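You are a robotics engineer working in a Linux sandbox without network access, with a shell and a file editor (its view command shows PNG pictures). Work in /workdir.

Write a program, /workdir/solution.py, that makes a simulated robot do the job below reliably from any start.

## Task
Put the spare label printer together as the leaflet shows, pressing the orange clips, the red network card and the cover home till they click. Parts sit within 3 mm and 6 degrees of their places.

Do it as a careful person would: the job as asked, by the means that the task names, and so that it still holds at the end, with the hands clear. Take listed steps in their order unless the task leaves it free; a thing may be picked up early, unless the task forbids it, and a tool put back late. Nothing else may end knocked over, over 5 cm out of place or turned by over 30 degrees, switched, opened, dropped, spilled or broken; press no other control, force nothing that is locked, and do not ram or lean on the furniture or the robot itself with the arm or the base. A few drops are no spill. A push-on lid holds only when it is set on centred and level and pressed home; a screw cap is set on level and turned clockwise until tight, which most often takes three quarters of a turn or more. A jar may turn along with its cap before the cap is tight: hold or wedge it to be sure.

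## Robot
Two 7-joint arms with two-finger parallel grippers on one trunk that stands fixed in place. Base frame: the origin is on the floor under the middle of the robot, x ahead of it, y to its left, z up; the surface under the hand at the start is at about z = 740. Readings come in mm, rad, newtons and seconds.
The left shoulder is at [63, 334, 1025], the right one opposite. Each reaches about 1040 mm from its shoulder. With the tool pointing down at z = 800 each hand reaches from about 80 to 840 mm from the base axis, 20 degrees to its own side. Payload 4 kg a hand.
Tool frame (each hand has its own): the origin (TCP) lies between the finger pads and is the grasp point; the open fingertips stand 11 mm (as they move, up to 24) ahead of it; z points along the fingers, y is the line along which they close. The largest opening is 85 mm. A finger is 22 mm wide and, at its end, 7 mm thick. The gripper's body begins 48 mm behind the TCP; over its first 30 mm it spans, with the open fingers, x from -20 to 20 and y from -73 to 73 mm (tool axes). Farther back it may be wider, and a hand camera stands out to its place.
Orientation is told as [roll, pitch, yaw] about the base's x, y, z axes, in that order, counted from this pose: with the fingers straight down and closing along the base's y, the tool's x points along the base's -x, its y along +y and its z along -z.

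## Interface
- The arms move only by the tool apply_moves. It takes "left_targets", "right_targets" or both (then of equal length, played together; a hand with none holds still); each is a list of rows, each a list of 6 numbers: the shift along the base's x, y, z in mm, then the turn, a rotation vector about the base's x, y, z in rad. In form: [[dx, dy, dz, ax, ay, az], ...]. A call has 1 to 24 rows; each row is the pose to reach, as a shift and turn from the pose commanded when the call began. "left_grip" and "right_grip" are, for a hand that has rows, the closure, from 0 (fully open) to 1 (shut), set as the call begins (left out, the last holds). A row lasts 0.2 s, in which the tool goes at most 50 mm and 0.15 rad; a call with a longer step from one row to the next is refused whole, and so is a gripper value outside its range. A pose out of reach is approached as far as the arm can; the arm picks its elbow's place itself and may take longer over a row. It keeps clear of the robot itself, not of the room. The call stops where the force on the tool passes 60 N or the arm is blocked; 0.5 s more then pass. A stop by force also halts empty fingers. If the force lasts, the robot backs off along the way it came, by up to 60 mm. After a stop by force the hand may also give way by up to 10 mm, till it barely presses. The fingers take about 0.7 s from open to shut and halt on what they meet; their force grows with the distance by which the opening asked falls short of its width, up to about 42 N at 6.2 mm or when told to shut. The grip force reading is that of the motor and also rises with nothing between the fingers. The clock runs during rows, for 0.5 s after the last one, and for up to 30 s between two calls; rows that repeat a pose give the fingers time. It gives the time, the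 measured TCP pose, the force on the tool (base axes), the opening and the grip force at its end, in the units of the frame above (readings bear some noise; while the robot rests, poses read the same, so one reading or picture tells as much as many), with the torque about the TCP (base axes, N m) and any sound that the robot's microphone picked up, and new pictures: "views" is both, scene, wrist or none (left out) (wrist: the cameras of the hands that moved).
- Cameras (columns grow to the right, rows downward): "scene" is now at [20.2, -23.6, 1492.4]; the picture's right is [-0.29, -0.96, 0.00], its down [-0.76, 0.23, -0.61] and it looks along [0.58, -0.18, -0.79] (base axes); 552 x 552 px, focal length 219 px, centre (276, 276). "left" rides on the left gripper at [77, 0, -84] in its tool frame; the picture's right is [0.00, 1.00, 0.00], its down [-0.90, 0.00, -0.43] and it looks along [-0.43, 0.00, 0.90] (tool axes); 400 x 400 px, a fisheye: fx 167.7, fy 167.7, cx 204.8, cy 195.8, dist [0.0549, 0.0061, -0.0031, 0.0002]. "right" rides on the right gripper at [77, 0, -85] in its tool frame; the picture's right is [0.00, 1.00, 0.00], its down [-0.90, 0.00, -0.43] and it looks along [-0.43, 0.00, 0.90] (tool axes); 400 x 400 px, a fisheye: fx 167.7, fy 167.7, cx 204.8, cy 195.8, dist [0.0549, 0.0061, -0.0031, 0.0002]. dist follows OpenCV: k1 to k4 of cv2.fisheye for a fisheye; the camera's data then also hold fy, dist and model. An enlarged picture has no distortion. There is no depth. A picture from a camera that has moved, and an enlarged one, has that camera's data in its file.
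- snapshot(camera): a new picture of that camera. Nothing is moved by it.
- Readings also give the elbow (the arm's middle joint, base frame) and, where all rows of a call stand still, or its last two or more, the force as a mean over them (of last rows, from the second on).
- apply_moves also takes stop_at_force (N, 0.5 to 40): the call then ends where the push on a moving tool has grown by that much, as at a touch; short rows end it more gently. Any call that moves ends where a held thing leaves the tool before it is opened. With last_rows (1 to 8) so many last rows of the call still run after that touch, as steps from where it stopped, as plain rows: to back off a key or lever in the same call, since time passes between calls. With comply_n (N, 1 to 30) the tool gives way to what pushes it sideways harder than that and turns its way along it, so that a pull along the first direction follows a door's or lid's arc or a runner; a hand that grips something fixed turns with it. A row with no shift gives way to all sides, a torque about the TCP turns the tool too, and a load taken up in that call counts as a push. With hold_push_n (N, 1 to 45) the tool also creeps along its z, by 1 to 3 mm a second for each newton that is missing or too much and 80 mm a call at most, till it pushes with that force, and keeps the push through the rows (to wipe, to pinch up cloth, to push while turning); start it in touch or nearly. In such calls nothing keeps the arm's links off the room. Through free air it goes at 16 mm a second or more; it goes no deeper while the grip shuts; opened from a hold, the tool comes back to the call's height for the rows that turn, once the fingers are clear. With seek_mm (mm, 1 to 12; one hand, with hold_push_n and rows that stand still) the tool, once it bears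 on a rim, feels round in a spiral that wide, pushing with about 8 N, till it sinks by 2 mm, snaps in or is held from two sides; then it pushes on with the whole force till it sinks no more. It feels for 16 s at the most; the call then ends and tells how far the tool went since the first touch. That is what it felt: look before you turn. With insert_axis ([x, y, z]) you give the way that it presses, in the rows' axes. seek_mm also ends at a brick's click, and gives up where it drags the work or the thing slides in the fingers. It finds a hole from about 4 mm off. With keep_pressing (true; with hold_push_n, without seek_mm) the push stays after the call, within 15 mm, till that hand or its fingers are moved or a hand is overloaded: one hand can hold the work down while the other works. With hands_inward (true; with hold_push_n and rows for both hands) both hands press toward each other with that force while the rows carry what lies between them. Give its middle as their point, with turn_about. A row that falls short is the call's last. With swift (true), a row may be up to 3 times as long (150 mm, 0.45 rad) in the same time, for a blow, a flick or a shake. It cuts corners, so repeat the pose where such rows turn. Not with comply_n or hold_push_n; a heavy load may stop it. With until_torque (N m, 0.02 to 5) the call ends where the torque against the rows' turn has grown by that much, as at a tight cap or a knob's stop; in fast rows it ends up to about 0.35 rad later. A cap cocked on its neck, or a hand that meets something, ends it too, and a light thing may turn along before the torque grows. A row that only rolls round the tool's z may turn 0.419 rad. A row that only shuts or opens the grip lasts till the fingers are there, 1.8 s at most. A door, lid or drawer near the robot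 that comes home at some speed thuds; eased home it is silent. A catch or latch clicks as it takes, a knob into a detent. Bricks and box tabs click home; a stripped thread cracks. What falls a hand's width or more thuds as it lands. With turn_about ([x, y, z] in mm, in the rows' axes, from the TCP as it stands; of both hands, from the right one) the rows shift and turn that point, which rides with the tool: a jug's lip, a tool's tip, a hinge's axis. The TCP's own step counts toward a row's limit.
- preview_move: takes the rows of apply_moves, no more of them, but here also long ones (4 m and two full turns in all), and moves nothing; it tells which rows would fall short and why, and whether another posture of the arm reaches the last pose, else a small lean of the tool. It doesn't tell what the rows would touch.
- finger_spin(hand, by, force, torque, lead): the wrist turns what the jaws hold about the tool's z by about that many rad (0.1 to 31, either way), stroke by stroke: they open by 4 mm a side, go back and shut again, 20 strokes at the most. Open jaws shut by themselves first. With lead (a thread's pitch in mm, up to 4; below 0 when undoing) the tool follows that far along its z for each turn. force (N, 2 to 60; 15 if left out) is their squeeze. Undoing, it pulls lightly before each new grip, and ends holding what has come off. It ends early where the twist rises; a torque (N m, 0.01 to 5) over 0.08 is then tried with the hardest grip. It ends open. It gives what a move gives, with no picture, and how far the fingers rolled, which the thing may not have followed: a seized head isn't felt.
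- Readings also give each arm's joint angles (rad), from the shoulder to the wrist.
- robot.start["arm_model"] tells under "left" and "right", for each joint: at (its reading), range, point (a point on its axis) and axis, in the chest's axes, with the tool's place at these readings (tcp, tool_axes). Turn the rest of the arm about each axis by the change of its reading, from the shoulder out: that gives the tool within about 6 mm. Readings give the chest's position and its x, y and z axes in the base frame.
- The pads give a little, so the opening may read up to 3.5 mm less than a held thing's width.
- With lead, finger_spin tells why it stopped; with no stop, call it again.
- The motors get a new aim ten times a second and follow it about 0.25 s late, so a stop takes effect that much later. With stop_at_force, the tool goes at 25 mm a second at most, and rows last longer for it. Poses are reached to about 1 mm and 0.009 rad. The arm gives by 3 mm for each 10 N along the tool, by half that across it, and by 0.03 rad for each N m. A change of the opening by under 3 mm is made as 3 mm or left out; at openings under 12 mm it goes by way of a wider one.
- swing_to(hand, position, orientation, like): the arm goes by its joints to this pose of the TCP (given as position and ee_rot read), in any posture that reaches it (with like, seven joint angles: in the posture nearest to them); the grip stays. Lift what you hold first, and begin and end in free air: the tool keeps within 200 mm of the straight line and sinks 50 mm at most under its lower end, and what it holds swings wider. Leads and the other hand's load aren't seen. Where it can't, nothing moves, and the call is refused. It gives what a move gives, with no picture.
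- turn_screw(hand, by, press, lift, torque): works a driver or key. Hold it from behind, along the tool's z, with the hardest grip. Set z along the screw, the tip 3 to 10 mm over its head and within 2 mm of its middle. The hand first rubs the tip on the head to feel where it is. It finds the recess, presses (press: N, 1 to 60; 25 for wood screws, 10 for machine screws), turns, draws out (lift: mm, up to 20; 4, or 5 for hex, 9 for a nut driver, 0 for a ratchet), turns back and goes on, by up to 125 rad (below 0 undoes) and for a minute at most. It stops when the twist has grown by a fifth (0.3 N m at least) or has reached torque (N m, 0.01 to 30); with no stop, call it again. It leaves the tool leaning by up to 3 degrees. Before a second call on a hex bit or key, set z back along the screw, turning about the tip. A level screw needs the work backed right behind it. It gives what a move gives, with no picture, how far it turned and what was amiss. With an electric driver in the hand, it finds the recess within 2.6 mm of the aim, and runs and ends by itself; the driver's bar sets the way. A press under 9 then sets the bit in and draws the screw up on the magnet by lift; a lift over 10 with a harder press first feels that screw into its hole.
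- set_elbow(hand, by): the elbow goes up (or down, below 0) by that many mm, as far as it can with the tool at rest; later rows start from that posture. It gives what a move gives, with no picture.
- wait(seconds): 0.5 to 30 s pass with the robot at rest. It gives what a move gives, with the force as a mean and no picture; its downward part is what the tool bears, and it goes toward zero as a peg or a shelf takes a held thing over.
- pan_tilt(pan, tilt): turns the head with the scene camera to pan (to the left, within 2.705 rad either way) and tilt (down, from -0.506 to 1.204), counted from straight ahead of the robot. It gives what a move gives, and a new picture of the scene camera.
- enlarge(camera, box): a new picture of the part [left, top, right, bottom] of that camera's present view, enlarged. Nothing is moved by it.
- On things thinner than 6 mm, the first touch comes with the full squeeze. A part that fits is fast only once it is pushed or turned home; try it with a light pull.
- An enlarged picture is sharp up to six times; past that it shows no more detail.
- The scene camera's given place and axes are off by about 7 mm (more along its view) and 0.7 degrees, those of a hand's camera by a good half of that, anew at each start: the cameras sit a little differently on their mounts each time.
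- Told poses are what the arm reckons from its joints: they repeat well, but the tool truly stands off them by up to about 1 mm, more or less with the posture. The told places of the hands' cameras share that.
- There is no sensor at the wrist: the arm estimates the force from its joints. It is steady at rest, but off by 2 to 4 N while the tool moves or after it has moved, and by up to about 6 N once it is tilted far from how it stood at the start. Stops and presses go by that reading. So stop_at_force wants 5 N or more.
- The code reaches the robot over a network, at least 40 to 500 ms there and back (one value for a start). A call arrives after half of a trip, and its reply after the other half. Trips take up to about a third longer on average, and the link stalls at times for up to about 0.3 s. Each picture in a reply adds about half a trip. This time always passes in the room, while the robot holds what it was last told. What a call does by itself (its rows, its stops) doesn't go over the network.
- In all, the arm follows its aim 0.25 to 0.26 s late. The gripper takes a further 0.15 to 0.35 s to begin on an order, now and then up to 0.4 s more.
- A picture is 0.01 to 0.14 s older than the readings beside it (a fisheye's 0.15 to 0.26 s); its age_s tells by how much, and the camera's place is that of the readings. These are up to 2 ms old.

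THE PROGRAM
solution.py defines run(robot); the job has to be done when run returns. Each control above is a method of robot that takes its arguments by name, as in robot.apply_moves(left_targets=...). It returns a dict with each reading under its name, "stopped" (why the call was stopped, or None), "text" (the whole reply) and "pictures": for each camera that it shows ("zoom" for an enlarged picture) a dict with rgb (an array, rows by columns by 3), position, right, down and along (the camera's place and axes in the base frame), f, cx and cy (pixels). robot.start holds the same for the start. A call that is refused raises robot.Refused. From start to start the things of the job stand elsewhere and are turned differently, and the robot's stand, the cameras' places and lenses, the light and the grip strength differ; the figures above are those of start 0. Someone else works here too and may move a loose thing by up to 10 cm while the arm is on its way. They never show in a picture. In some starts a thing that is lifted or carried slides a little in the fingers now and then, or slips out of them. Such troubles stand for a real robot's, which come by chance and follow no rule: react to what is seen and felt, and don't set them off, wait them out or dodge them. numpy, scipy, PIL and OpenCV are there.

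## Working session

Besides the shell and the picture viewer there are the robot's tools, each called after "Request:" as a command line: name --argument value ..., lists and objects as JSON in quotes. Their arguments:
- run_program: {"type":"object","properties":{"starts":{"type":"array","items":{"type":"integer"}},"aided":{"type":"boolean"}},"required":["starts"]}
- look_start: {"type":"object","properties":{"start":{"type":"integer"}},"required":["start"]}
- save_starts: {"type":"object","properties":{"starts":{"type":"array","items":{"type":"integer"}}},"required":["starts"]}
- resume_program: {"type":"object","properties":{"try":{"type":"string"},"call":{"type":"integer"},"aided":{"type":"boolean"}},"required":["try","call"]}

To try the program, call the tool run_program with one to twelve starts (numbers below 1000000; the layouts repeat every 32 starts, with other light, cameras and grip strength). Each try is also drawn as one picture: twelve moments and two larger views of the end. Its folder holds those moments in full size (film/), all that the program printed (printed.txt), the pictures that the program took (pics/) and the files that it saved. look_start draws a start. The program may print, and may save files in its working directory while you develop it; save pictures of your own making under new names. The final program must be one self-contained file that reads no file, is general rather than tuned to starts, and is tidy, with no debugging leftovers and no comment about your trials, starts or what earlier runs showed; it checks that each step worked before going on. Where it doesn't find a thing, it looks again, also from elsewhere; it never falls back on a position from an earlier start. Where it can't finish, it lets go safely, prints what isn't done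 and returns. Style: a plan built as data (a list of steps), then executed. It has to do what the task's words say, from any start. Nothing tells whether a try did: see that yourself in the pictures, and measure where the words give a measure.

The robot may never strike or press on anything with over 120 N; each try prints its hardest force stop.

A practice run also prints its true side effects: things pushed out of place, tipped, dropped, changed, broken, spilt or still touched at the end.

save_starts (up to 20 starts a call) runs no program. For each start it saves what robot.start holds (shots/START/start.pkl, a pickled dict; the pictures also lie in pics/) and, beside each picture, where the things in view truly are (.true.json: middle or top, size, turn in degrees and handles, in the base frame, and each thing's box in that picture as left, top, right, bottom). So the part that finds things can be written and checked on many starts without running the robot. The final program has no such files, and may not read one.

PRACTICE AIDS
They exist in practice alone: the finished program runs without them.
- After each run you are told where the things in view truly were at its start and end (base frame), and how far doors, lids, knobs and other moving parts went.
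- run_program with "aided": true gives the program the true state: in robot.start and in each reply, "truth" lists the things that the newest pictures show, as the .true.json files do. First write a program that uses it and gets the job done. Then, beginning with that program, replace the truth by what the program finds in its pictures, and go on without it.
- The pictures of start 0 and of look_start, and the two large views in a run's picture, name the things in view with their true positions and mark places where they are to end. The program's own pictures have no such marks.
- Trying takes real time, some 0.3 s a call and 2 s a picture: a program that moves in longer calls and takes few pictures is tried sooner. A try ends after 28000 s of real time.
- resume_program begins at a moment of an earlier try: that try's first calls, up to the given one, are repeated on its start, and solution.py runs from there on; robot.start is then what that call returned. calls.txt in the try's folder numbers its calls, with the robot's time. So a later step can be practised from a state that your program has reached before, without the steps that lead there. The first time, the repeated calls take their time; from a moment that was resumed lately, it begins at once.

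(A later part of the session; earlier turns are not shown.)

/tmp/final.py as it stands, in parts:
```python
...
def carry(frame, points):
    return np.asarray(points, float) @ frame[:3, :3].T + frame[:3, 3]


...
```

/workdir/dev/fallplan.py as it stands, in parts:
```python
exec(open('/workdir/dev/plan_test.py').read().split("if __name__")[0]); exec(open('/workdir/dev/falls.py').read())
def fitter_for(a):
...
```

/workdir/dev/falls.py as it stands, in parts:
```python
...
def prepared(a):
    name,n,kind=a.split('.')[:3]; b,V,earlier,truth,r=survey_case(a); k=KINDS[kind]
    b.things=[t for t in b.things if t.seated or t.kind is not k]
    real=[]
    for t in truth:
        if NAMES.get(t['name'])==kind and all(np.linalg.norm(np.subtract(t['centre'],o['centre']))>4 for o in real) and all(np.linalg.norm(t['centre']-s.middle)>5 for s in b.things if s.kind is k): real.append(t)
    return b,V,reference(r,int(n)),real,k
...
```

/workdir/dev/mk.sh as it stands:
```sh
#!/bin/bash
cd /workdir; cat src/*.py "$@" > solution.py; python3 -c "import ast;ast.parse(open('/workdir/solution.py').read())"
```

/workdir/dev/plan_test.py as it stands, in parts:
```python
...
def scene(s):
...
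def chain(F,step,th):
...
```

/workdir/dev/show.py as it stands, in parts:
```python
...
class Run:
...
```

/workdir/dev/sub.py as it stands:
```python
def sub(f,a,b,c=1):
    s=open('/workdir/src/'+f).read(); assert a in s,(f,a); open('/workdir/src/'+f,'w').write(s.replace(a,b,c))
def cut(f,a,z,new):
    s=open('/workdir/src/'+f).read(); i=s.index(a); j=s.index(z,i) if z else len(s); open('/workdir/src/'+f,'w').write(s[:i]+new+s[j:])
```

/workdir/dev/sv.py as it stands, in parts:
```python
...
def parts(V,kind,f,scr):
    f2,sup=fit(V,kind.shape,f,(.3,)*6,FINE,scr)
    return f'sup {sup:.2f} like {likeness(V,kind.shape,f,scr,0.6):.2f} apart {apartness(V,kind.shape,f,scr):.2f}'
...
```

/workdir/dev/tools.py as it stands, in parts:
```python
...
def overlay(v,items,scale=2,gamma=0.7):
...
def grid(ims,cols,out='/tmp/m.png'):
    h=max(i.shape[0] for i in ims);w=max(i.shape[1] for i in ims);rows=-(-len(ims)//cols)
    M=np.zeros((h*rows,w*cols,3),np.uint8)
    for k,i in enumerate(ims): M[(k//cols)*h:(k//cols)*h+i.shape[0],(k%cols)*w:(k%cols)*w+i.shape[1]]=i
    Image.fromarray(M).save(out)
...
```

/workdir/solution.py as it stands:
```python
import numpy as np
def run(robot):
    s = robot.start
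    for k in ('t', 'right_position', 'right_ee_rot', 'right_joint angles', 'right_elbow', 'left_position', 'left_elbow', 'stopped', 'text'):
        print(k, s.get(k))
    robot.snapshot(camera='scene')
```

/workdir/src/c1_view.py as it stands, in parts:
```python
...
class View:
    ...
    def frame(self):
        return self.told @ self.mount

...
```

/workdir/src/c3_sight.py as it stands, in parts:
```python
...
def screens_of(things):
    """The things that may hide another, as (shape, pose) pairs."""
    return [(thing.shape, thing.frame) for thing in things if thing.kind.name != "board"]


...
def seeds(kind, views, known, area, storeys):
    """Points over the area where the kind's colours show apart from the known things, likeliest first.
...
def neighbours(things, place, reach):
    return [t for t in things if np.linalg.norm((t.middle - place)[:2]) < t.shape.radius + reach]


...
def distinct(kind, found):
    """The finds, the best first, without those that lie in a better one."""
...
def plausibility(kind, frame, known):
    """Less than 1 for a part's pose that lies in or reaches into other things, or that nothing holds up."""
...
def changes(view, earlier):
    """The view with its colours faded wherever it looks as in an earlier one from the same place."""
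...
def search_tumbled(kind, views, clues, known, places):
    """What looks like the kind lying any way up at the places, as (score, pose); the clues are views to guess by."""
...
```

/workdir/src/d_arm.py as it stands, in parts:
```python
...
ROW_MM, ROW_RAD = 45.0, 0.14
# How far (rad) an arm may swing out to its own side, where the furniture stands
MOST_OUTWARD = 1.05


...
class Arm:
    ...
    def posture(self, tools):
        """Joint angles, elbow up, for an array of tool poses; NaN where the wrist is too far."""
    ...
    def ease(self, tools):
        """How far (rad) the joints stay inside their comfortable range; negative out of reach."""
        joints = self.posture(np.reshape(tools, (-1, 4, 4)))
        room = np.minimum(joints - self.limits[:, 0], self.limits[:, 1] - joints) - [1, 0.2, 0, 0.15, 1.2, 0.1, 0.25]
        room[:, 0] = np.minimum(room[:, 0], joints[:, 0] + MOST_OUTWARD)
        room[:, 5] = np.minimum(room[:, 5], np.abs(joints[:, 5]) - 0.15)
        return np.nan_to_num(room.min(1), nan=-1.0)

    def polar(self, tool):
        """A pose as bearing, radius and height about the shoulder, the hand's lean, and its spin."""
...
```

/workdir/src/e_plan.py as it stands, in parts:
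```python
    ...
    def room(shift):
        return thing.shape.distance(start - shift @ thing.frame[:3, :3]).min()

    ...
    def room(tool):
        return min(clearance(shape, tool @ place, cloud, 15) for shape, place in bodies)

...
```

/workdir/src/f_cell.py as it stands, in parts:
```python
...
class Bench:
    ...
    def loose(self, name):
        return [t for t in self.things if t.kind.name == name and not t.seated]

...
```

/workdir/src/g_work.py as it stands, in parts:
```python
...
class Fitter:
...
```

Request:
resume_program --try "035_start67" --call 562 --aided true

```text
start 67: the program ran to its end; ended at 982 s after 1 calls; force stops 0; side effects: none; picture: runs/036_start67/film.png
truly, at the start (base frame, mm): spare printer base middle [639.0, -377.0, 767.0], turned -92.0 degrees; platen roller middle [561.0, -84.0, 757.0], turned -22.0 degrees; print head middle [713.0, -42.0, 757.0], turned -115.0 degrees; peel bar middle [466.0, -338.0, 754.0], turned -27.0 degrees; narrow label roll middle [723.0, -152.0, 777.0], turned -22.0 degrees; roll guide middle [662.0, 111.0, 767.0], turned -111.0 degrees; roll guide middle [414.0, 11.0, 767.0], turned 12.0 degrees; battery pack middle [599.0, -701.0, 768.0], turned -166.0 degrees; bearing clip middle [530.0, -679.0, 748.0], turned 47.0 degrees; bearing clip middle [535.0, -531.0, 748.0], turned -108.0 degrees; network card middle [547.0, 66.0, 746.0], turned 118.0 degrees; spare printer cover middle [692.0, -565.0, 771.0], turned -91.0 degrees; thumb nut middle [515.0, 128.0, 748.0], turned 90.0 degrees; parts board middle [653.0, -124.0, 746.0], turned -112.0 degrees; thumb nut middle [573.0, 128.0, 748.0], turned 90.0 degrees; thumb nut middle [515.0, 188.0, 748.0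], turned 90.0 degrees
truly, at the end (base frame, mm): spare printer base middle [639.0, -377.0, 767.0], turned -92.0 degrees; platen roller middle [586.0, -372.0, 772.0], turned -2.0 degrees; print head middle [307.0, 118.0, 751.0], turned -120.0 degrees; peel bar middle [466.0, -338.0, 754.0], turned -27.0 degrees; narrow label roll middle [723.0, -152.0, 777.0], turned -22.0 degrees; roll guide middle [662.0, 111.0, 767.0], turned -111.0 degrees; roll guide middle [414.0, 11.0, 767.0], turned 12.0 degrees; battery pack middle [599.0, -701.0, 768.0], turned -166.0 degrees; bearing clip middle [584.0, -421.0, 789.0], turned 88.0 degrees; bearing clip middle [586.0, -329.0, 789.0], turned -92.0 degrees; network card middle [547.0, 66.0, 746.0], turned 118.0 degrees; spare printer cover middle [692.0, -565.0, 771.0], turned -91.0 degrees; thumb nut middle [515.0, 128.0, 748.0], turned 90.0 degrees; thumb nut middle [515.0, 188.0, 748.0], turned 90.0 degrees; thumb nut middle [573.0, 128.0, 748.0], turned 90.0 degrees; thumb nut middle [573.0, 188.0, 748.0], turned 90.0 degrees
t 981.5
right_position [289.3, 128.1, 794.1]
right_ee_rot [0.012, 0.78, 2.628]
right_joint angles [1.635, 1.025, 0.258, 1.393, 0.527, 1.154, -2.297]
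right_elbow [42.0, 30.1, 1241.9]
left_position [434.3, 396.0, 1050.2]
left_elbow [133.0, 347.0, 1439.1]
stopped None
text t: 981.5
left_position: [434.3, 396.0, 1050.2]
left_ee_rot: [0.003, 0.002, -2.967]
left_wrist_force: [0.1, 0.9, -0.6]
left_mean force: [0.06, 0.98, -0.63]
left_moment: [-0.29, -0.04, 0.1]
left_opening: 85.3
left_grasp_force: 0.1
left_joint angles: [-0.162, 0.178, 0.023, 1.648, -0.007, 1.314, 0.012]
left_elbow: [133.0, 347.0, 1439.1]
right_position: [289.3, 128.1, 794.1]
right_ee_rot: [0.012, 0.78, 2.628]
right_wrist_force: [-0.7, 0.7, 1.6]
right_mean force: [-0.64, 0.68, 1.51]
right_moment: [0.13, 0.02, -0.15]
right_opening: 34.0
right_grasp_force: 0.0
right_joint angles: [1.635, 1.025, 0.258, 1.393, 0.527, 1.154, -2.297]
right_elbow: [42.0, 30.1, 1241.9]
right joints allow a turn about the tool's z of: [0.0, -0.698]
chest position: [0.0, 0.1, 1024.6]
chest axes: [[1.0, 0.0, 0.0], [0.0, 1.0, 0.0], [0.0, 0.0, 1.0]]
head pan, tilt: [-0.344, 0.911]
```

```bash
cd /workdir && export OMP_NUM_THREADS=1 OPENBLAS_NUM_THREADS=1 && cat > /tmp/t.py <<'E'
exec(open('/workdir/dev/show.py').read().split("if __name__")[0])
class Rb: Refused=RuntimeError
R=Rb(); R.start=pickle.load(open(f'/workdir/shots/3/start.pkl','rb')); F=Fitter(R,PLAN); arm=F.right
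print(arm.limits.round(2).tolist(), arm.lengths)
out=[]
for d in sorted(glob.glob('runs/0[23]*')):
    if not os.path.exists(d+'/cases.pkl'): continue
    try: r=Run(os.path.basename(d))
    except Exception as e: continue
    T=[(m['tool'],c['fn'],c['n']) for c in r.cases.values() for m in c['views']]
    J=arm.posture(np.array([t[0] for t in T])); i=np.nanargmax(J[:,0])
    out.append((round(J[i,0],2),round(J[i,1],2),os.path.basename(d),T[i][1:]))
for o in sorted(out)[-14:]: print(o)
E
python3 /tmp/t.py; grep -l "did not get" runs/0[23]*/log.txt
```

```text
[[-3.05, 3.05], [-2.2, 2.2], [-3.05, 3.05], [0.03, 2.53], [-3.05, 3.05], [-2.04, 2.04], [-3.05, 3.05]] [420.79530653 314.43748186 309.50021002]
(np.float64(1.28), np.float64(0.68), '032_start64', ('sight_load', 55))
(np.float64(1.29), np.float64(0.68), '029_start32', ('sight_load', 29))
(np.float64(1.29), np.float64(1.14), '032_start65', ('sight', 88))
(np.float64(1.32), np.float64(-0.24), '027_start41', ('survey', 141))
(np.float64(1.32), np.float64(1.1), '030_start45', ('sight_load', 52))
(np.float64(1.33), np.float64(0.89), '028_start41', ('sight_load', 57))
(np.float64(1.36), np.float64(0.93), '022_start10', ('sight', 66))
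(np.float64(1.36), np.float64(0.93), '031_start42', ('sight', 88))
(np.float64(1.36), np.float64(0.93), '035_start74', ('sight', 92))
(np.float64(1.37), np.float64(0.97), '029_start8', ('sight_load', 69))
(np.float64(1.38), np.float64(0.98), '030_start72', ('sight_load', 69))
(np.float64(1.47), np.float64(0.96), '035_start67', ('sight_load', 41))
(np.float64(1.48), np.float64(0.59), '035_start75', ('sight', 95))
(np.float64(1.5), np.float64(0.95), '032_start37', ('sight', 26))
runs/023_start40/log.txt
runs/023_start41/log.txt
runs/027_start37/log.txt
runs/027_start41/log.txt
runs/035_start67/log.txt
```

```bash
cd /workdir && grep -h "did not get" runs/02[37]*/log.txt | cut -c1-220 | sort | uniq -c; python3 - <<'E'
exec(open('dev/sub.py').read())
sub('d_arm.py','''# How far (rad) an arm may swing out to its own side, where the furniture stands
MOST_OUTWARD = 1.05
''','''# How far (rad) an arm may swing out to its own side, where the furniture stands, and in toward the robot's neck
MOST_OUTWARD, MOST_INWARD = 1.05, 1.45
''')
sub('d_arm.py','''room[:, 0] = np.minimum(room[:, 0], joints[:, 0] + MOST_OUTWARD)''','''room[:, 0] = np.minimum(joints[:, 0] + MOST_OUTWARD, MOST_INWARD - joints[:, 0])''')
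sub('d_arm.py','''- [1, 0.2, 0, 0.15, 1.2, 0.1, 0.25]''','''- [0, 0.2, 0, 0.15, 1.2, 0.1, 0.25]''')
E
export OMP_NUM_THREADS=1 OPENBLAS_NUM_THREADS=1; cat > /tmp/t.py <<'E'
exec(open('/workdir/dev/plan_test.py').read().split("if __name__")[0])
for s in map(int,sys.argv[1:]):
    F=scene(s); b=F.bench; out=[]
    for step in PLAN:
        th=b.loose(step.kind)[0]; ok,line=chain(F,step,th)
        if len(line)>1 or not ok: out.append(f"{step.kind}{'' if ok else '!!'} "+' | '.join(l.split(' ->')[0] for l in line))
        th.frame=b.base.frame@step.place; th.seated=step
    print(s,out,flush=True)
E
(python3 /tmp/t.py 0 1 2 3 4 5 6 7 > /tmp/a.txt 2>&1 &); python3 /tmp/t.py 8 9 10 11 12 13 14 15; sleep 15; cat /tmp/a.txt
```

```text
      2 cover: the right hand did not get there (None)
      5 peel bar: the right hand did not get there (None)
      1 print head: the right hand did not get there (None)
      1 right clip: the right hand did not get there (stopped in row 24 (right hand): the arm was blocked (upper arm on something outside); the commanded pose is now the measured one)
8 ['card r c11 w36 30/60 s0 | r c2 w36 0/0 s0']
9 ['guide r c7 w60 30/30 s0 | r c6 w60 0/0 s0', 'card r c22 w52 30/30 s0 | r c9 w36 30/60 s0 | r c2 w36 0/0 s0']
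10 ['card r c9 w36 30/60 s0 | r c2 w36 0/0 s0']
11 ['guide r c6 w6 30/30 s0 | r c6 w60 0/0 s0', 'card r c9 w36 30/60 s0 | r c2 w36 0/0 s0']
12 ['card r c20 w36 15/15 s0 | r c8 w36 30/60 s0 | r c2 w36 0/0 s0']
13 ['card r c15 w36 30/60 s0 | r c2 w36 0/0 s0']
14 ['guide r c5 w6 15/15 s0 | r c6 w60 0/0 s0', 'card r c9 w36 45/45 s0 | r c2 w36 0/0 s0']
15 ['head r c9 w16 43/45 s0 | r c3 w16 0/0 s0', 'guide r c6 w6 30/30 s0 | r c6 w60 0/0 s0', 'card r c22 w52 30/30 s0 | r c8 w36 30/60 s0 | r c2 w36 0/0 s0']
0 ['head r c8 w44 30/30 s0 | r c3 w16 0/0 s0', 'guide r c7 w60 30/30 s0 | r c6 w60 0/0 s0', 'card r c9 w36 30/60 s0 | r c2 w36 0/0 s0']
1 ['card r c18 w52 0/0 s0 | r c8 w36 30/60 s0 | r c2 w36 0/0 s0']
2 ['guide r c7 w60 30/30 s0 | r c6 w60 0/0 s0', 'card r c20 w52 15/15 s0 | r c8 w36 30/60 s0 | r c2 w36 0/0 s0']
3 ['card r c9 w36 60/30 s0 | r c2 w36 0/0 s0']
4 ['guide r c5 w6 15/15 s0 | r c6 w60 0/0 s0', 'card r c9 w36 30/60 s0 | r c2 w36 0/0 s0']
5 ['guide r c6 w6 30/30 s0 | r c6 w60 0/0 s0', 'card r c9 w36 60/30 s0 | r c2 w36 0/0 s0']
6 ['card r c22 w36 15/15 s0 | r c8 w36 30/60 s0 | r c2 w36 0/0 s0']
7 ['bar l c4 w10 0/0 s0 | r c2 w10 0/0 s0', 'card r c22 w52 30/30 s0 | r c9 w36 30/60 s0 | r c2 w36 0/0 s0']
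```

```bash
cd /workdir && for f in runs/023_start40 runs/023_start41 runs/027_start37 runs/027_start41; do echo == $f; grep -B4 "did not get" $f/log.txt | grep -v "calibrate\|find" | cut -c1-170 | head -8; done; sed -i 's/^DROP_SEED = .*/DROP_SEED = 1/' dev/drop.py; dev/mk.sh dev/note.py dev/drop.py
```

```text
== runs/023_start40
print head direct right 5.4 16.0 (34, 26)
   51 sight head 0.83 d [0.3, 0.4, -0.0] a [-0.0, -0.0, 0.1]
   52 sight head 0.80 d [0.1, -0.1, -0.0] a [-0.0, -0.0, -0.0]
   53 load 0.63 0.64 0.67 head 0.63 d [0.0, -0.3, -0.0] a [0.0, -0.2, 0.0]
print head: the right hand did not get there (None)
== runs/023_start41
   38 load 0.69 0.71 0.74 clip 0.69 d [-0.1, 0.2, -0.2] a [-0.0, 0.2, 0.0]
   38 down clip 0.00 d [0.4, 0.3, 0.2] a [-0.3, -0.3, 0.1]
right clip via right 7.2 20.0 (38, 30)
      ! apply_moves 783.1 None stopped in row 24 (right hand): the arm was blocked (upper arm on something outside); the commanded pose is now the measured one
right clip: the right hand did not get there (stopped in row 24 (right hand): the arm was blocked (upper arm on something outside); the commanded pose is now the measured
== runs/027_start37
   92 examine bar 0.36 d [0.0, -0.5, -0.3] a [4.1, 0.0, 0.0]
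   92 survey: [] 13 23013
peel bar: the right hand did not get there (None)
   93 survey: [] 13 23013
peel bar: the right hand did not get there (None)
--
   96 examine bar 0.39 d [0.0, 0.2, 0.1] a [0.6, 0.0, -0.0]
   96 survey: [] 13 23579
== runs/027_start41
  137 survey: [('cover', [619, -585, 820], [-0.01, 0.0, 1.0])] 14 22764
cover: the printer's base does not fit its pictures
  138 survey: [('cover', [619, -585, 820], [-0.01, 0.0, 1.0])] 14 22764
cover: the right hand did not get there (None)
--
  144 survey: [('cover', [619, -585, 820], [-0.01, 0.0, 1.0])] 14 22764
cover: the printer's base does not fit its pictures
  145 survey: [('cover', [619, -585, 820], [-0.01, 0.0, 1.0])] 14 22764
```

```bash
cd /workdir && export OMP_NUM_THREADS=1 OPENBLAS_NUM_THREADS=1 && cat > /tmp/t.py <<'E'
exec(open('/workdir/dev/show.py').read().split("if __name__")[0])
class Rb: Refused=RuntimeError
R=Rb(); R.start=pickle.load(open(f'/workdir/shots/3/start.pkl','rb')); F=Fitter(R,PLAN); arm=F.right
for name,ns in (('027_start37',(92,93,94,95,96)),('027_start41',(137,138,139,140,141)),('023_start40',(53,54))):
    r=Run(name)
    for n in ns:
        c=r.cases[n]; print(name,n,c['fn'],c['error'],len(c['views']))
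        for m in c['views'][-2:]: print('     ',m['tool'][:3,3].round(),arm.polar(m['tool']).round(1).tolist(),arm.posture(m['tool'][None])[0].round(2).tolist())
E
python3 /tmp/t.py; diff <(sed -n '/def look_round/,/return views/p' runs/027_start37/solution.py) <(sed -n '/def look_round/,/return views/p' src/f_cell.py)
```

```text
027_start37 92 survey the right hand did not get there (None) 41
      [ 443. -635.  936.] [-38.5, 489.6, 936.3, 0.0, 0.0, 136.8] [-0.67, 0.52, 0.0, 1.52, -0.0, 1.1, 2.39]
      [ 188. -228.  898.] [38.5, 163.1, 898.3, -0.0, -0.0, -141.0] [0.67, -0.11, -0.0, 2.53, 0.0, 0.72, -2.46]
027_start37 93 survey the right hand did not get there (None) 33
      [ 655. -344.  920.] [-1.3, 595.0, 920.2, -0.0, 0.0, 136.7] [-0.02, 0.78, 0.0, 1.1, 0.0, 1.27, 2.38]
      [ 198. -250.  898.] [30.2, 159.6, 898.1, -0.0, 0.0, -141.3] [0.53, -0.12, -0.0, 2.53, 0.0, 0.73, -2.47]
027_start37 94 survey None 44
      [ 196. -470.  985.] [-46.0, 195.2, 984.6, 0.0, -0.0, 50.3] [-0.81, -0.21, 0.0, 2.25, -0.0, 1.1, 0.88]
      [ 223. -493.  984.] [-45.1, 230.7, 984.5, 0.0, -0.0, 139.2] [-0.79, -0.11, 0.0, 2.18, 0.0, 1.07, 2.43]
027_start37 95 sight the bar is not where it was 1
      [ 391. -614.  868.] [-40.6, 436.7, 868.3, 0.4, -0.4, -135.5] [-1.03, 0.44, 0.0, 2.15, -1.05, 0.54, -1.12]
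027_start37 96 survey the right hand did not get there (None) 41
      [ 442. -636.  936.] [-38.6, 489.6, 936.2, 0.0, -0.0, 137.1] [-0.67, 0.52, 0.0, 1.52, 0.0, 1.1, 2.39]
      [ 200. -226.  898.] [36.5, 174.2, 898.4, -0.0, 0.0, -140.3] [0.65, -0.08, -0.0, 2.5, 0.01, 0.72, -2.46]
027_start41 137 survey the printer's base does not fit its pictures 32
      [  97. -601.  920.] [-82.1, 273.5, 919.8, 0.0, 0.0, 48.5] [-1.44, 0.11, 0.0, 2.21, -0.0, 0.83, 0.85]
      [ 105. -636.  920.] [-81.6, 309.6, 920.4, 0.0, 0.0, 138.6] [-1.43, 0.18, 0.0, 2.12, -0.0, 0.85, 2.43]
027_start41 138 survey the right hand did not get there (None) 28
      [ 517.   28. 1030.] [38.1, 580.1, 1030.3, 0.0, -0.4, 15.2] [0.66, 0.38, -0.0, 1.52, -0.0, 0.81, 0.27]
      [ 517.   28. 1030.] [38.1, 580.1, 1030.3, 0.0, -0.4, 15.2] [0.66, 0.38, -0.0, 1.52, -0.0, 0.81, 0.27]
027_start41 139 survey the printer's base does not fit its pictures 32
      [  96. -470.  920.] [-75.6, 144.3, 919.7, 0.0, 0.0, 51.9] [-1.33, -0.22, 0.0, 2.51, -0.0, 0.86, 0.91]
      [ 108. -503.  920.] [-74.5, 179.2, 920.0, 0.0, -0.0, 140.6] [-1.3, -0.12, 0.0, 2.44, 0.0, 0.83, 2.45]
027_start41 140 survey the printer's base does not fit its pictures 32
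      [  97. -506.  920.] [-78.2, 179.7, 919.7, 0.0, -0.0, 50.6] [-1.37, -0.13, 0.0, 2.44, -0.0, 0.82, 0.89]
      [ 107. -540.  920.] [-77.3, 215.0, 920.2, 0.0, -0.0, 140.0] [-1.35, -0.03, 0.0, 2.36, -0.0, 0.81, 2.45]
027_start41 141 survey the printer's base does not fit its pictures 32
      [ 128. -211.  920.] [60.1, 136.8, 920.3, -0.0, -0.0, 52.5] [1.06, -0.25, -0.0, 2.52, 0.0, 0.87, 0.91]
      [ 142. -179.  920.] [61.5, 171.6, 919.8, -0.0, -0.0, 141.0] [1.08, -0.15, -0.0, 2.46, 0.0, 0.83, 2.46]
023_start40 53 sight_load None 1
      [712.  33. 826.] [29.1, 747.0, 826.2, 0.2, -0.2, -130.9] [0.42, 1.18, -0.0, 0.58, -0.23, 1.23, -2.14]
023_start40 54 survey None 32
      [ 642. -335.  920.] [-0.5, 581.6, 919.7, -0.0, 0.0, 46.7] [-0.01, 0.75, 0.0, 1.16, 0.0, 1.24, 0.82]
      [ 676. -334.  920.] [-0.4, 616.2, 919.7, 0.0, 0.0, 136.6] [-0.01, 0.84, 0.0, 0.98, -0.0, 1.32, 2.39]
```

Request:
run_program --starts '[76,77,78,79,96,97,98]' --aided true

```text
start 76: the program ran to its end; ended at 3633 s after 2016 calls; force stops 0; side effects: none; picture: runs/037_start76/film.png
truly, at the start (base frame, mm): spare printer base middle [514.0, -357.0, 767.0], turned -1.0 degrees; platen roller middle [529.0, -102.0, 757.0], turned 0.0 degrees; print head middle [607.0, -65.0, 759.0], turned -4.0 degrees; peel bar middle [383.0, -219.0, 754.0], turned 177.0 degrees; narrow label roll middle [705.0, -105.0, 777.0], turned 0.0 degrees; roll guide middle [692.0, -232.0, 767.0], turned 108.0 degrees; roll guide middle [405.0, 21.0, 767.0], turned -146.0 degrees; battery pack middle [387.0, -493.0, 768.0], turned -171.0 degrees; bearing clip middle [434.0, -580.0, 748.0], turned -122.0 degrees; bearing clip middle [718.0, -362.0, 748.0], turned -52.0 degrees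; network card middle [683.0, 70.0, 746.0], turned -155.0 degrees; spare printer cover middle [617.0, -653.0, 771.0], turned -168.0 degrees; parts board middle [630.0, -105.0, 746.0], turned -90.0 degrees; thumb nut middle [515.0, 178.0, 748.0], turned 90.0 degrees; thumb nut middle [573.0, 178.0, 748.0], turned 90.0 degrees; thumb nut middle [515.0, 238.0, 748.0], turned 90.0 degrees
truly, at the end (base frame, mm): spare printer base middle [514.0, -357.0, 767.0], turned -1.0 degrees; platen roller middle [510.0, -411.0, 772.0], turned -91.0 degrees; print head middle [514.0, -395.0, 791.0], turned 0.0 degrees; peel bar middle [512.0, -449.0, 766.0], turned 179.0 degrees; narrow label roll middle [514.0, -307.0, 792.0], turned -91.0 degrees; roll guide middle [478.0, -307.0, 779.0], turned 179.0 degrees; roll guide middle [551.0, -308.0, 779.0], turned -1.0 degrees; battery pack middle [576.0, -308.0, 780.0], turned 179.0 degrees; bearing clip middle [467.0, -410.0, 789.0], turned 179.0 degrees; bearing clip middle [559.0, -412.0, 789.0], turned 179.0 degrees; network card middle [453.0, -306.0, 778.0], turned 179.0 degrees; spare printer cover middle [514.0, -345.0, 816.0], turned 179.0 degrees; thumb nut middle [515.0, 238.0, 748.0], turned 90.0 degrees; guide rail middle [640.0, 355.0, 756.0], turned 0.0 degrees; thumb nut middle [573.0, 238.0, 748.0], turned 90.0 degrees; guide rail middle [640.0, 303.0, 756.0], turned 0.0 degrees
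right clip: the clip is not where it was
The printer is put together. [1835 s real, 1267 in calls]

start 77: the program ran to its end; ended at 4031 s after 2109 calls; force stops 0; side effects: none; picture: runs/037_start77/film.png
truly, at the start (base frame, mm): spare printer base middle [653.0, -484.0, 767.0], turned -75.0 degrees; platen roller middle [536.0, -196.0, 757.0], turned -2.0 degrees; print head middle [442.0, -325.0, 751.0], turned 14.0 degrees; peel bar middle [330.0, -282.0, 754.0], turned 167.0 degrees; narrow label roll middle [712.0, -203.0, 777.0], turned -2.0 degrees; roll guide middle [375.0, -147.0, 767.0], turned -167.0 degrees; roll guide middle [615.0, 30.0, 767.0], turned -110.0 degrees; battery pack middle [391.0, -536.0, 768.0], turned 121.0 degrees; bearing clip middle [310.0, -493.0, 748.0], turned 161.0 degrees; bearing clip middle [474.0, -532.0, 748.0], turned -163.0 degrees; network card middle [715.0, -328.0, 746.0], turned 103.0 degrees; spare printer cover middle [719.0, -755.0, 771.0], turned -6.0 degrees; thumb nut middle [515.0, 78.0, 748.0], turned 90.0 degrees; thumb nut middle [515.0, 138.0, 748.0], turned 90.0 degrees; thumb nut middle [573.0, 78.0, 748.0], turned 90.0 degrees; thumb nut middle [573.0, 138.0, 748.0], turned 90.0 degrees
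truly, at the end (base frame, mm): spare printer base middle [653.0, -484.0, 767.0], turned -75.0 degrees; platen roller middle [600.0, -496.0, 772.0], turned 15.0 degrees; print head middle [617.0, -494.0, 791.0], turned -75.0 degrees; peel bar middle [564.0, -507.0, 766.0], turned -75.0 degrees; narrow label roll middle [701.0, -471.0, 792.0], turned -165.0 degrees; roll guide middle [692.0, -436.0, 779.0], turned 105.0 degrees; roll guide middle [711.0, -506.0, 779.0], turned -75.0 degrees; battery pack middle [715.0, -532.0, 788.0], turned -75.0 degrees; bearing clip middle [589.0, -453.0, 789.0], turned 105.0 degrees; bearing clip middle [612.0, -542.0, 789.0], turned 105.0 degrees; network card middle [685.0, -411.0, 778.0], turned -75.0 degrees; spare printer cover middle [719.0, -755.0, 771.0], turned -6.0 degrees; guide rail middle [640.0, 255.0, 756.0], turned 0.0 degrees; thumb nut middle [515.0, 138.0, 748.0], turned 90.0 degrees; guide rail middle [640.0, 203.0, 756.0], turned 0.0 degrees; thumb nut middle [573.0, 138.0, 748.0], turned 90.0 degrees
battery: no battery is in view
battery: no battery is in view
battery: no battery is in view
battery: no battery is in view
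battery: no battery is in view
battery: no battery is in view
battery: no battery is in view
Not done: battery, cover [2655 s real, 1407 in calls]

start 78: the program ran to its end; ended at 3479 s after 1565 calls; force stops 0; side effects: none; picture: runs/037_start78/film.png
truly, at the start (base frame, mm): spare printer base middle [602.0, -375.0, 767.0], turned 101.0 degrees; platen roller middle [541.0, -138.0, 757.0], turned 8.0 degrees; print head middle [468.0, 67.0, 751.0], turned 125.0 degrees; peel bar middle [383.0, -41.0, 754.0], turned -26.0 degrees; narrow label roll middle [715.0, -117.0, 777.0], turned 8.0 degrees; roll guide middle [691.0, 22.0, 767.0], turned 115.0 degrees; roll guide middle [591.0, 72.0, 767.0], turned -113.0 degrees; battery pack middle [446.0, -249.0, 768.0], turned -162.0 degrees; bearing clip middle [430.0, -407.0, 748.0], turned -175.0 degrees; bearing clip middle [541.0, -510.0, 748.0], turned -149.0 degrees; network card middle [358.0, -183.0, 746.0], turned 96.0 degrees; spare printer cover middle [679.0, -677.0, 771.0], turned -22.0 degrees; parts board middle [641.0, -127.0, 746.0], turned -82.0 degrees; thumb nut middle [515.0, 178.0, 748.0], turned 90.0 degrees; thumb nut middle [573.0, 178.0, 748.0], turned 90.0 degrees; thumb nut middle [515.0, 238.0, 748.0], turned 90.0 degrees
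truly, at the end (base frame, mm): spare printer base middle [602.0, -375.0, 767.0], turned 101.0 degrees; platen roller middle [656.0, -367.0, 772.0], turned -169.0 degrees; print head middle [639.0, -367.0, 791.0], turned 101.0 degrees; peel bar middle [693.0, -357.0, 766.0], turned -78.0 degrees; narrow label roll middle [562.0, -420.0, 791.0], turned 130.0 degrees; roll guide middle [691.0, 22.0, 767.0], turned 115.0 degrees; roll guide middle [591.0, 72.0, 767.0], turned -113.0 degrees; battery pack middle [446.0, -249.0, 768.0], turned -162.0 degrees; bearing clip middle [646.0, -319.0, 789.0], turned -79.0 degrees; bearing clip middle [664.0, -409.0, 789.0], turned 101.0 degrees; network card middle [358.0, -183.0, 746.0], turned 96.0 degrees; spare printer cover middle [679.0, -677.0, 771.0], turned -22.0 degrees; thumb nut middle [515.0, 238.0, 748.0], turned 90.0 degrees; guide rail middle [640.0, 355.0, 756.0], turned 0.0 degrees; thumb nut middle [573.0, 238.0, 748.0], turned 90.0 degrees; guide rail middle [640.0, 303.0, 756.0], turned 0.0 degrees
label roll: no roll is in view
label roll: no roll is in view
label roll: no roll is in view
label roll: no roll is in view
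label roll: no roll is in view
label roll: no roll is in view
label roll: no roll is in view
Not done: label roll, left guide, right guide, network card, battery, cover [2018 s real, 1203 in calls]

start 79: the program ran to its end; ended at 3279 s after 1822 calls; force stops 0; side effects: none; picture: runs/037_start79/film.png
truly, at the start (base frame, mm): spare printer base middle [668.0, -303.0, 767.0], turned -99.0 degrees; platen roller middle [609.0, -82.0, 757.0], turned -2.0 degrees; print head middle [892.0, -24.0, 751.0], turned -5.0 degrees; peel bar middle [440.0, 96.0, 754.0], turned 136.0 degrees; narrow label roll middle [785.0, -89.0, 777.0], turned -2.0 degrees; roll guide middle [811.0, 44.0, 767.0], turned -63.0 degrees; roll guide middle [519.0, -20.0, 767.0], turned -145.0 degrees; battery pack middle [587.0, -515.0, 768.0], turned 163.0 degrees; bearing clip middle [559.0, -647.0, 748.0], turned -41.0 degrees; bearing clip middle [479.0, -511.0, 748.0], turned -10.0 degrees; network card middle [735.0, 134.0, 746.0], turned 133.0 degrees; spare printer cover middle [736.0, -550.0, 771.0], turned -170.0 degrees; parts board middle [710.0, -87.0, 746.0], turned -92.0 degrees; thumb nut middle [615.0, 178.0, 748.0], turned 90.0 degrees; thumb nut middle [673.0, 178.0, 748.0], turned 90.0 degrees; thumb nut middle [615.0, 238.0, 748.0], turned 90.0 degrees
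truly, at the end (base frame, mm): spare printer base middle [668.0, -303.0, 767.0], turned -99.0 degrees; platen roller middle [616.0, -292.0, 772.0], turned 171.0 degrees; print head middle [632.0, -298.0, 791.0], turned -99.0 degrees; peel bar middle [578.0, -288.0, 766.0], turned -99.0 degrees; narrow label roll middle [717.0, -312.0, 792.0], turned 171.0 degrees; roll guide middle [712.0, -347.0, 779.0], turned -99.0 degrees; roll guide middle [724.0, -276.0, 779.0], turned 81.0 degrees; battery pack middle [708.0, -372.0, 780.0], turned 81.0 degrees; bearing clip middle [608.0, -340.0, 789.0], turned -99.0 degrees; bearing clip middle [622.0, -249.0, 789.0], turned -99.0 degrees; network card middle [728.0, -250.0, 778.0], turned -99.0 degrees; spare printer cover middle [681.0, -305.0, 816.0], turned 81.0 degrees; glue remover spray trigger middle [29.0, -660.0, 1080.0], turned to -0.0 degrees (shut 0.0, open 20.0); thumb nut middle [615.0, 238.0, 748.0], turned 90.0 degrees; glue remover spray middle [0.0, -650.0, 1012.0], turned 160.0 degrees; thumb nut middle [615.0, 178.0, 748.0], turned 90.0 degrees
truly, parts that move: glue remover spray trigger turns from 0 (shut) to 20 (open) degrees: -0 at the start, -0 to -0 on the way, -0 at the end
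peel bar: the bar is not where it was
label roll: the right hand did not get there (None)
network card: the card slipped out of the fingers
The printer is put together. [1648 s real, 1148 in calls]

start 96: the program ran to its end; ended at 3626 s after 2078 calls; force stops 0; side effects: none; picture: runs/037_start96/film.png
truly, at the start (base frame, mm): spare printer base middle [616.0, -301.0, 767.0], turned -89.0 degrees; platen roller middle [529.0, -85.0, 757.0], turned -5.0 degrees; print head middle [811.0, 19.0, 751.0], turned 132.0 degrees; peel bar middle [398.0, -81.0, 754.0], turned 47.0 degrees; narrow label roll middle [703.0, -102.0, 777.0], turned -5.0 degrees; roll guide middle [661.0, 36.0, 767.0], turned -111.0 degrees; roll guide middle [685.0, 171.0, 767.0], turned -169.0 degrees; battery pack middle [392.0, -430.0, 768.0], turned 36.0 degrees; bearing clip middle [391.0, -300.0, 748.0], turned -101.0 degrees; bearing clip middle [667.0, -425.0, 748.0], turned -133.0 degrees; network card middle [537.0, 105.0, 746.0], turned 92.0 degrees; spare printer cover middle [687.0, -580.0, 771.0], turned 175.0 degrees; thumb nut middle [515.0, 178.0, 748.0], turned 90.0 degrees; thumb nut middle [515.0, 238.0, 748.0], turned 90.0 degrees; thumb nut middle [573.0, 178.0, 748.0], turned 90.0 degrees; thumb nut middle [573.0, 238.0, 748.0], turned 90.0 degrees
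truly, at the end (base frame, mm): spare printer base middle [616.0, -301.0, 767.0], turned -89.0 degrees; platen roller middle [562.0, -299.0, 772.0], turned -179.0 degrees; print head middle [578.0, -303.0, 791.0], turned -89.0 degrees; peel bar middle [524.0, -303.0, 766.0], turned -89.0 degrees; narrow label roll middle [666.0, -300.0, 792.0], turned -179.0 degrees; roll guide middle [666.0, -263.0, 779.0], turned 91.0 degrees; roll guide middle [667.0, -337.0, 779.0], turned -88.0 degrees; battery pack middle [667.0, -362.0, 780.0], turned -89.0 degrees; bearing clip middle [561.0, -256.0, 789.0], turned -89.0 degrees; network card middle [665.0, -238.0, 778.0], turned -89.0 degrees; spare printer cover middle [628.0, -301.0, 816.0], turned 91.0 degrees; thumb nut middle [515.0, 238.0, 748.0], turned 90.0 degrees; guide rail middle [640.0, 355.0, 756.0], turned 0.0 degrees; thumb nut middle [573.0, 238.0, 748.0], turned 90.0 degrees; guide rail middle [640.0, 303.0, 756.0], turned 0.0 degrees; thumb nut middle [515.0, 178.0, 748.0], turned 90.0 degrees
right guide: the guide is not where it was
right guide: the guide slipped out of the fingers
network card: the card slipped out of the fingers
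network card: the card slipped out of the fingers
network card: the card slipped out of the fingers
The printer is put together. [1880 s real, 1263 in calls]

start 97: the program ran to its end; ended at 2568 s after 1391 calls; force stops 0; side effects: none; picture: runs/037_start97/film.png
truly, at the start (base frame, mm): spare printer base middle [654.0, -311.0, 767.0], turned -104.0 degrees; platen roller middle [566.0, -99.0, 757.0], turned 5.0 degrees; print head middle [392.0, -341.0, 751.0], turned -39.0 degrees; peel bar middle [468.0, 26.0, 754.0], turned -89.0 degrees; narrow label roll middle [741.0, -85.0, 777.0], turned 6.0 degrees; roll guide middle [647.0, 88.0, 767.0], turned -128.0 degrees; roll guide middle [409.0, -61.0, 767.0], turned -138.0 degrees; battery pack middle [489.0, -542.0, 768.0], turned -132.0 degrees; bearing clip middle [497.0, -332.0, 748.0], turned -178.0 degrees; bearing clip middle [614.0, -455.0, 748.0], turned 16.0 degrees; network card middle [457.0, 118.0, 746.0], turned -134.0 degrees; spare printer cover middle [704.0, -659.0, 771.0], turned 96.0 degrees; thumb nut middle [515.0, 178.0, 748.0], turned 90.0 degrees; thumb nut middle [573.0, 178.0, 748.0], turned 90.0 degrees; thumb nut middle [515.0, 238.0, 748.0], turned 90.0 degrees; thumb nut middle [573.0, 238.0, 748.0], turned 90.0 degrees
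truly, at the end (base frame, mm): spare printer base middle [655.0, -311.0, 767.0], turned -104.0 degrees; platen roller middle [603.0, -296.0, 772.0], turned 166.0 degrees; print head middle [619.0, -302.0, 791.0], turned -104.0 degrees; peel bar middle [566.0, -289.0, 766.0], turned 76.0 degrees; narrow label roll middle [703.0, -322.0, 792.0], turned 166.0 degrees; roll guide middle [712.0, -287.0, 779.0], turned 76.0 degrees; roll guide middle [695.0, -358.0, 779.0], turned -104.0 degrees; battery pack middle [688.0, -383.0, 780.0], turned 76.0 degrees; bearing clip middle [613.0, -253.0, 789.0], turned 76.0 degrees; bearing clip middle [591.0, -342.0, 789.0], turned -104.0 degrees; network card middle [718.0, -262.0, 778.0], turned 77.0 degrees; spare printer cover middle [667.0, -314.0, 816.0], turned 76.0 degrees; thumb nut middle [515.0, 238.0, 748.0], turned 90.0 degrees; guide rail middle [640.0, 355.0, 756.0], turned 0.0 degrees; thumb nut middle [573.0, 238.0, 748.0], turned 90.0 degrees; guide rail middle [640.0, 303.0, 756.0], turned 0.0 degrees
The printer is put together. [1351 s real, 842 in calls]

start 98: the program ran to its end; ended at 4008 s after 1903 calls; force stops 0; side effects: none; picture: runs/037_start98/film.png
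truly, at the start (base frame, mm): spare printer base middle [602.0, -287.0, 767.0], turned -91.0 degrees; platen roller middle [516.0, -99.0, 757.0], turned 1.0 degrees; print head middle [414.0, -326.0, 751.0], turned 7.0 degrees; peel bar middle [430.0, -48.0, 754.0], turned 29.0 degrees; narrow label roll middle [692.0, -99.0, 777.0], turned 1.0 degrees; roll guide middle [376.0, 52.0, 767.0], turned -48.0 degrees; roll guide middle [819.0, -11.0, 767.0], turned -174.0 degrees; battery pack middle [757.0, -445.0, 768.0], turned 106.0 degrees; bearing clip middle [749.0, -286.0, 748.0], turned 157.0 degrees; bearing clip middle [576.0, -412.0, 748.0], turned 72.0 degrees; network card middle [726.0, 59.0, 746.0], turned 106.0 degrees; spare printer cover middle [613.0, -648.0, 771.0], turned -146.0 degrees; thumb nut middle [515.0, 178.0, 748.0], turned 90.0 degrees; thumb nut middle [573.0, 178.0, 748.0], turned 90.0 degrees; thumb nut middle [515.0, 238.0, 748.0], turned 90.0 degrees; thumb nut middle [573.0, 238.0, 748.0], turned 90.0 degrees
truly, at the end (base frame, mm): spare printer base middle [602.0, -289.0, 767.0], turned -91.0 degrees; platen roller middle [548.0, -285.0, 772.0], turned 179.0 degrees; print head middle [564.0, -288.0, 791.0], turned -91.0 degrees; peel bar middle [510.0, -287.0, 766.0], turned -91.0 degrees; narrow label roll middle [652.0, -289.0, 792.0], turned -1.0 degrees; roll guide middle [652.0, -253.0, 779.0], turned 89.0 degrees; roll guide middle [651.0, -326.0, 779.0], turned -91.0 degrees; battery pack middle [651.0, -351.0, 780.0], turned -91.0 degrees; bearing clip middle [547.0, -334.0, 789.0], turned 89.0 degrees; bearing clip middle [548.0, -242.0, 789.0], turned -91.0 degrees; network card middle [652.0, -227.0, 778.0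], turned 89.0 degrees; spare printer cover middle [614.0, -289.0, 816.0], turned 89.0 degrees; thumb nut middle [515.0, 238.0, 748.0], turned 90.0 degrees; guide rail middle [640.0, 355.0, 756.0], turned 0.0 degrees; thumb nut middle [573.0, 238.0, 748.0], turned 90.0 degrees; guide rail middle [640.0, 303.0, 756.0], turned 0.0 degrees
right clip: the clip does not go in
The printer is put together. [1894 s real, 1405 in calls]
```

```bash
cd /workdir; export OMP_NUM_THREADS=1 OPENBLAS_NUM_THREADS=1; for a in "77 battery" "78 label"; do set -- $a; echo == $1; cut -c1-170 runs/037_start$1/log.txt | sed -n "/DROP $2/,\$p" | grep -v 'find [a-z]* [0-9] 0.0' | head -24; done; grep -B7 "did not get" runs/037_start79/log.txt | cut -c1-170;  grep -B16 "does not go" runs/037_start98/log.txt | cut -c1-150
```

```text
== 77
  DROP battery 44 mm short
battery: dropped on purpose
  111 calibrate base 0.59 d [0.0, -0.1, -0.0] a [-0.0, -0.0, -0.0]
      find battery 2 0.11 [ 703. -537.  768.]
      find battery 3 0.31 [ 715. -531.  788.]
  111 examine battery 0.15 d [-0.0, 0.4, 0.2] a [0.3, 0.2, 0.1]
  111 survey: [] 13 32063
battery: no battery is in view
  112 calibrate base 0.60 d [0.0, -0.0, -0.0] a [0.0, 0.0, 0.0]
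      find battery 1 0.15 [ 191. -309.  768.]
      find battery 2 0.15 [ 191. -309.  768.]
      find battery 3 0.31 [ 716. -531.  788.]
  112 examine battery 0.11 d [-0.2, 0.0, 0.5] a [-0.5, -0.2, -0.2]
  112 survey: [] 13 34238
battery: no battery is in view
  113 calibrate base 0.60 d [-0.0, 0.2, -0.0] a [-0.0, 0.0, 0.1]
      find battery 2 0.10 [519. 119. 765.]
      find battery 3 0.31 [ 716. -531.  788.]
  113 examine battery 0.08 d [-0.2, 0.1, 0.5] a [0.1, 0.1, -0.1]
  113 survey: [] 13 34965
battery: no battery is in view
  114 calibrate base 0.59 d [-0.0, -0.1, -0.0] a [0.0, -0.0, -0.0]
      find battery 2 0.10 [ 703. -537.  768.]
      find battery 3 0.33 [ 715. -531.  788.]
== 78
  DROP label roll 31 mm short
label roll: dropped on purpose
   54 calibrate base 0.52 d [-0.0, -0.1, 0.0] a [0.0, 0.0, 0.0]
      find roll 1 0.13 [ 844. -135.  769.]
   54 examine roll 0.14 d [19.7, -1.8, 32.9] a [46.9, 41.4, -88.4]
      find roll 2 0.13 [ 844. -135.  769.]
   54 examine roll 0.14 d [19.7, -1.8, 32.9] a [46.9, 41.4, -88.4]
      find roll 3 0.50 [ 563. -419.  792.]
   54 examine roll 0.14 d [-0.0, 0.0, -0.6] a [-0.4, -0.2, 179.9]
      find roll 4 0.26 [ 847. -141.  849.]
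   54 examine roll 0.13 d [11.0, -8.4, 4.7] a [38.7, -56.1, 72.8]
   54 survey: [] 13 20443
label roll: no roll is in view
   55 calibrate base 0.52 d [0.2, 0.0, -0.0] a [0.0, -0.0, 0.0]
      find roll 3 0.49 [ 563. -419.  792.]
   55 examine roll 0.16 d [-0.1, -0.3, -0.5] a [-0.0, -0.1, 179.9]
   55 survey: [] 13 27286
label roll: no roll is in view
   56 calibrate base 0.51 d [-0.0, 0.0, 0.0] a [-0.0, 0.0, 0.0]
      find roll 3 0.50 [ 563. -419.  792.]
   56 examine roll 0.15 d [0.0, -0.3, -0.1] a [0.2, -0.3, -0.2]
   56 survey: [] 13 22803
label roll: no roll is in view
   57 calibrate base 0.52 d [-0.1, 0.1, 0.0] a [0.0, 0.0, -0.0]
   68 in bar 0.00 d [0.4, 0.1, 2.4] a [0.0, -0.1, 0.1]
   69 round base 0.62 d [0.0, -0.4, -0.2] a [0.0, 0.0, -0.1]
   69 check 0.64 bar 0.65 d [-0.4, 0.2, 0.1] a [-1.0, 0.0, 0.2]
label roll direct right 2.1 52.0 (70, 62)
   70 sight roll 0.87 d [0.3, 0.1, 0.3] a [0.0, 0.0, -0.6]
   71 sight roll 0.82 d [0.0, -0.2, -0.1] a [0.0, 0.0, -0.1]
   72 load 0.67 0.67 0.76 roll 0.67 d [-0.5, 0.5, -0.0] a [0.1, -0.0, -0.3]
label roll: the right hand did not get there (None)
   39 base base 0.66 d [-0.7, 0.2, -0.0] a [-0.0, -0.0, 0.0]
   40 load 0.58 0.58 0.59 clip 0.58 d [-0.0, 0.0, -0.0] a [0.0, -0.0, 0.1]
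   41 base base 0.66 d [0.0, 0.1, 0.1] a [-0.0, -0.0, -0.0]
   41 in clip 0.00 d [-0.3, 0.3, 5.9] a [0.3, -0.1, -0.1]
   42 load 0.61 0.61 0.63 clip 0.61 d [-0.1, 0.2, 0.0] a [-0.0, -0.0, 0.1]
   43 base base 0.65 d [0.1, 0.0, -0.0] a [-0.0, -0.0, 0.0]
   44 load 0.59 0.57 0.59 clip 0.59 d [0.3, -0.2, -0.0] a [0.0, -0.0, -0.0]
   45 base base 0.68 d [-0.1, 0.1, -0.1] a [-0.0, -0.0, 0.0]
   45 in clip 0.00 d [0.2, 0.2, 5.9] a [0.1, 0.1, 0.0]
   45 seek clip 0.00 d [-3.0, -0.3, 5.7] a [-0.3, -0.1, -1.1]
   46 load 0.60 0.60 0.63 clip 0.60 d [-0.2, -0.1, -0.0] a [-0.0, -0.0, 0.0]
   47 base base 0.69 d [-0.0, -0.3, 0.0] a [-0.0, -0.0, 0.0]
   48 load 0.60 0.59 0.61 clip 0.60 d [-0.1, 0.0, -0.0] a [0.0, -0.0, -0.0]
   49 base base 0.68 d [-0.4, -0.1, -0.1] a [-0.0, -0.0, -0.0]
   49 in clip 0.00 d [-0.2, 0.4, 5.8] a [-0.0, -0.0, 0.1]
   49 seek clip 0.00 d [-3.2, -0.0, 5.8] a [-0.7, -0.0, -1.4]
right clip: the clip does not go in
```

```bash
cd /workdir && export OMP_NUM_THREADS=1 OPENBLAS_NUM_THREADS=1 && cat > /tmp/t.py <<'E'
exec(open('/workdir/dev/falls.py').read())
ims=[]
for a,first in (('037_start77.111.battery',32),('037_start78.55.roll',32)):
    b,V,ref,real,k=prepared(a); print(real,len(V))
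    fresh=[changes(v,e) for v,e in zip(b.round_views,ref)]
    (s,f),*_=distinct(k,search_tumbled(k,V[:32],fresh,b.things,seeds(k,fresh,[],b.area,[[h] for h in range(6,100,6)])[:1]))
    mid=carry(f,k.shape.middle); sc=screens_of(neighbours(b.things,mid,k.shape.radius+70))
    W=V[first:first+4]
    print(s,mid.round(),f[2,:3].round(2),parts(W,k,f,sc),'|',parts(V[28:32],k,f,sc),plausibility(k,f,b.things))
    for v in W: ims.append(cv2.resize(overlay(v,[(k.shape,f)]+sc[:0],1),(380,380)))
grid(ims,4)
E
python3 /tmp/t.py
```

```text
[{'name': 'battery pack', 'centre': [715.0, -532.0, 788.0], 'size': [18.0, 50.0, 56.0], 'yaw': -75.0, 'tilt': 51, 'foot_top_z': [751.0, 825.0]}] 36
0.3111206651947974 [ 715. -531.  788.] [-0.    0.77  0.63] sup 0.78 like 0.96 apart 0.20 | sup 0.63 like 0.87 apart 0.66 1.0
[{'name': 'narrow label roll', 'centre': [562.0, -420.0, 791.0], 'size': [58.0, 58.0, 52.0], 'yaw': 130.0, 'tilt': 45, 'foot_top_z': [746.0, 836.0]}] 36
0.4853486331558776 [ 563. -419.  792.] [-0.7   0.    0.71] sup 0.81 like 0.94 apart 0.21 | sup 0.61 like 0.92 apart 0.95 1.0
```

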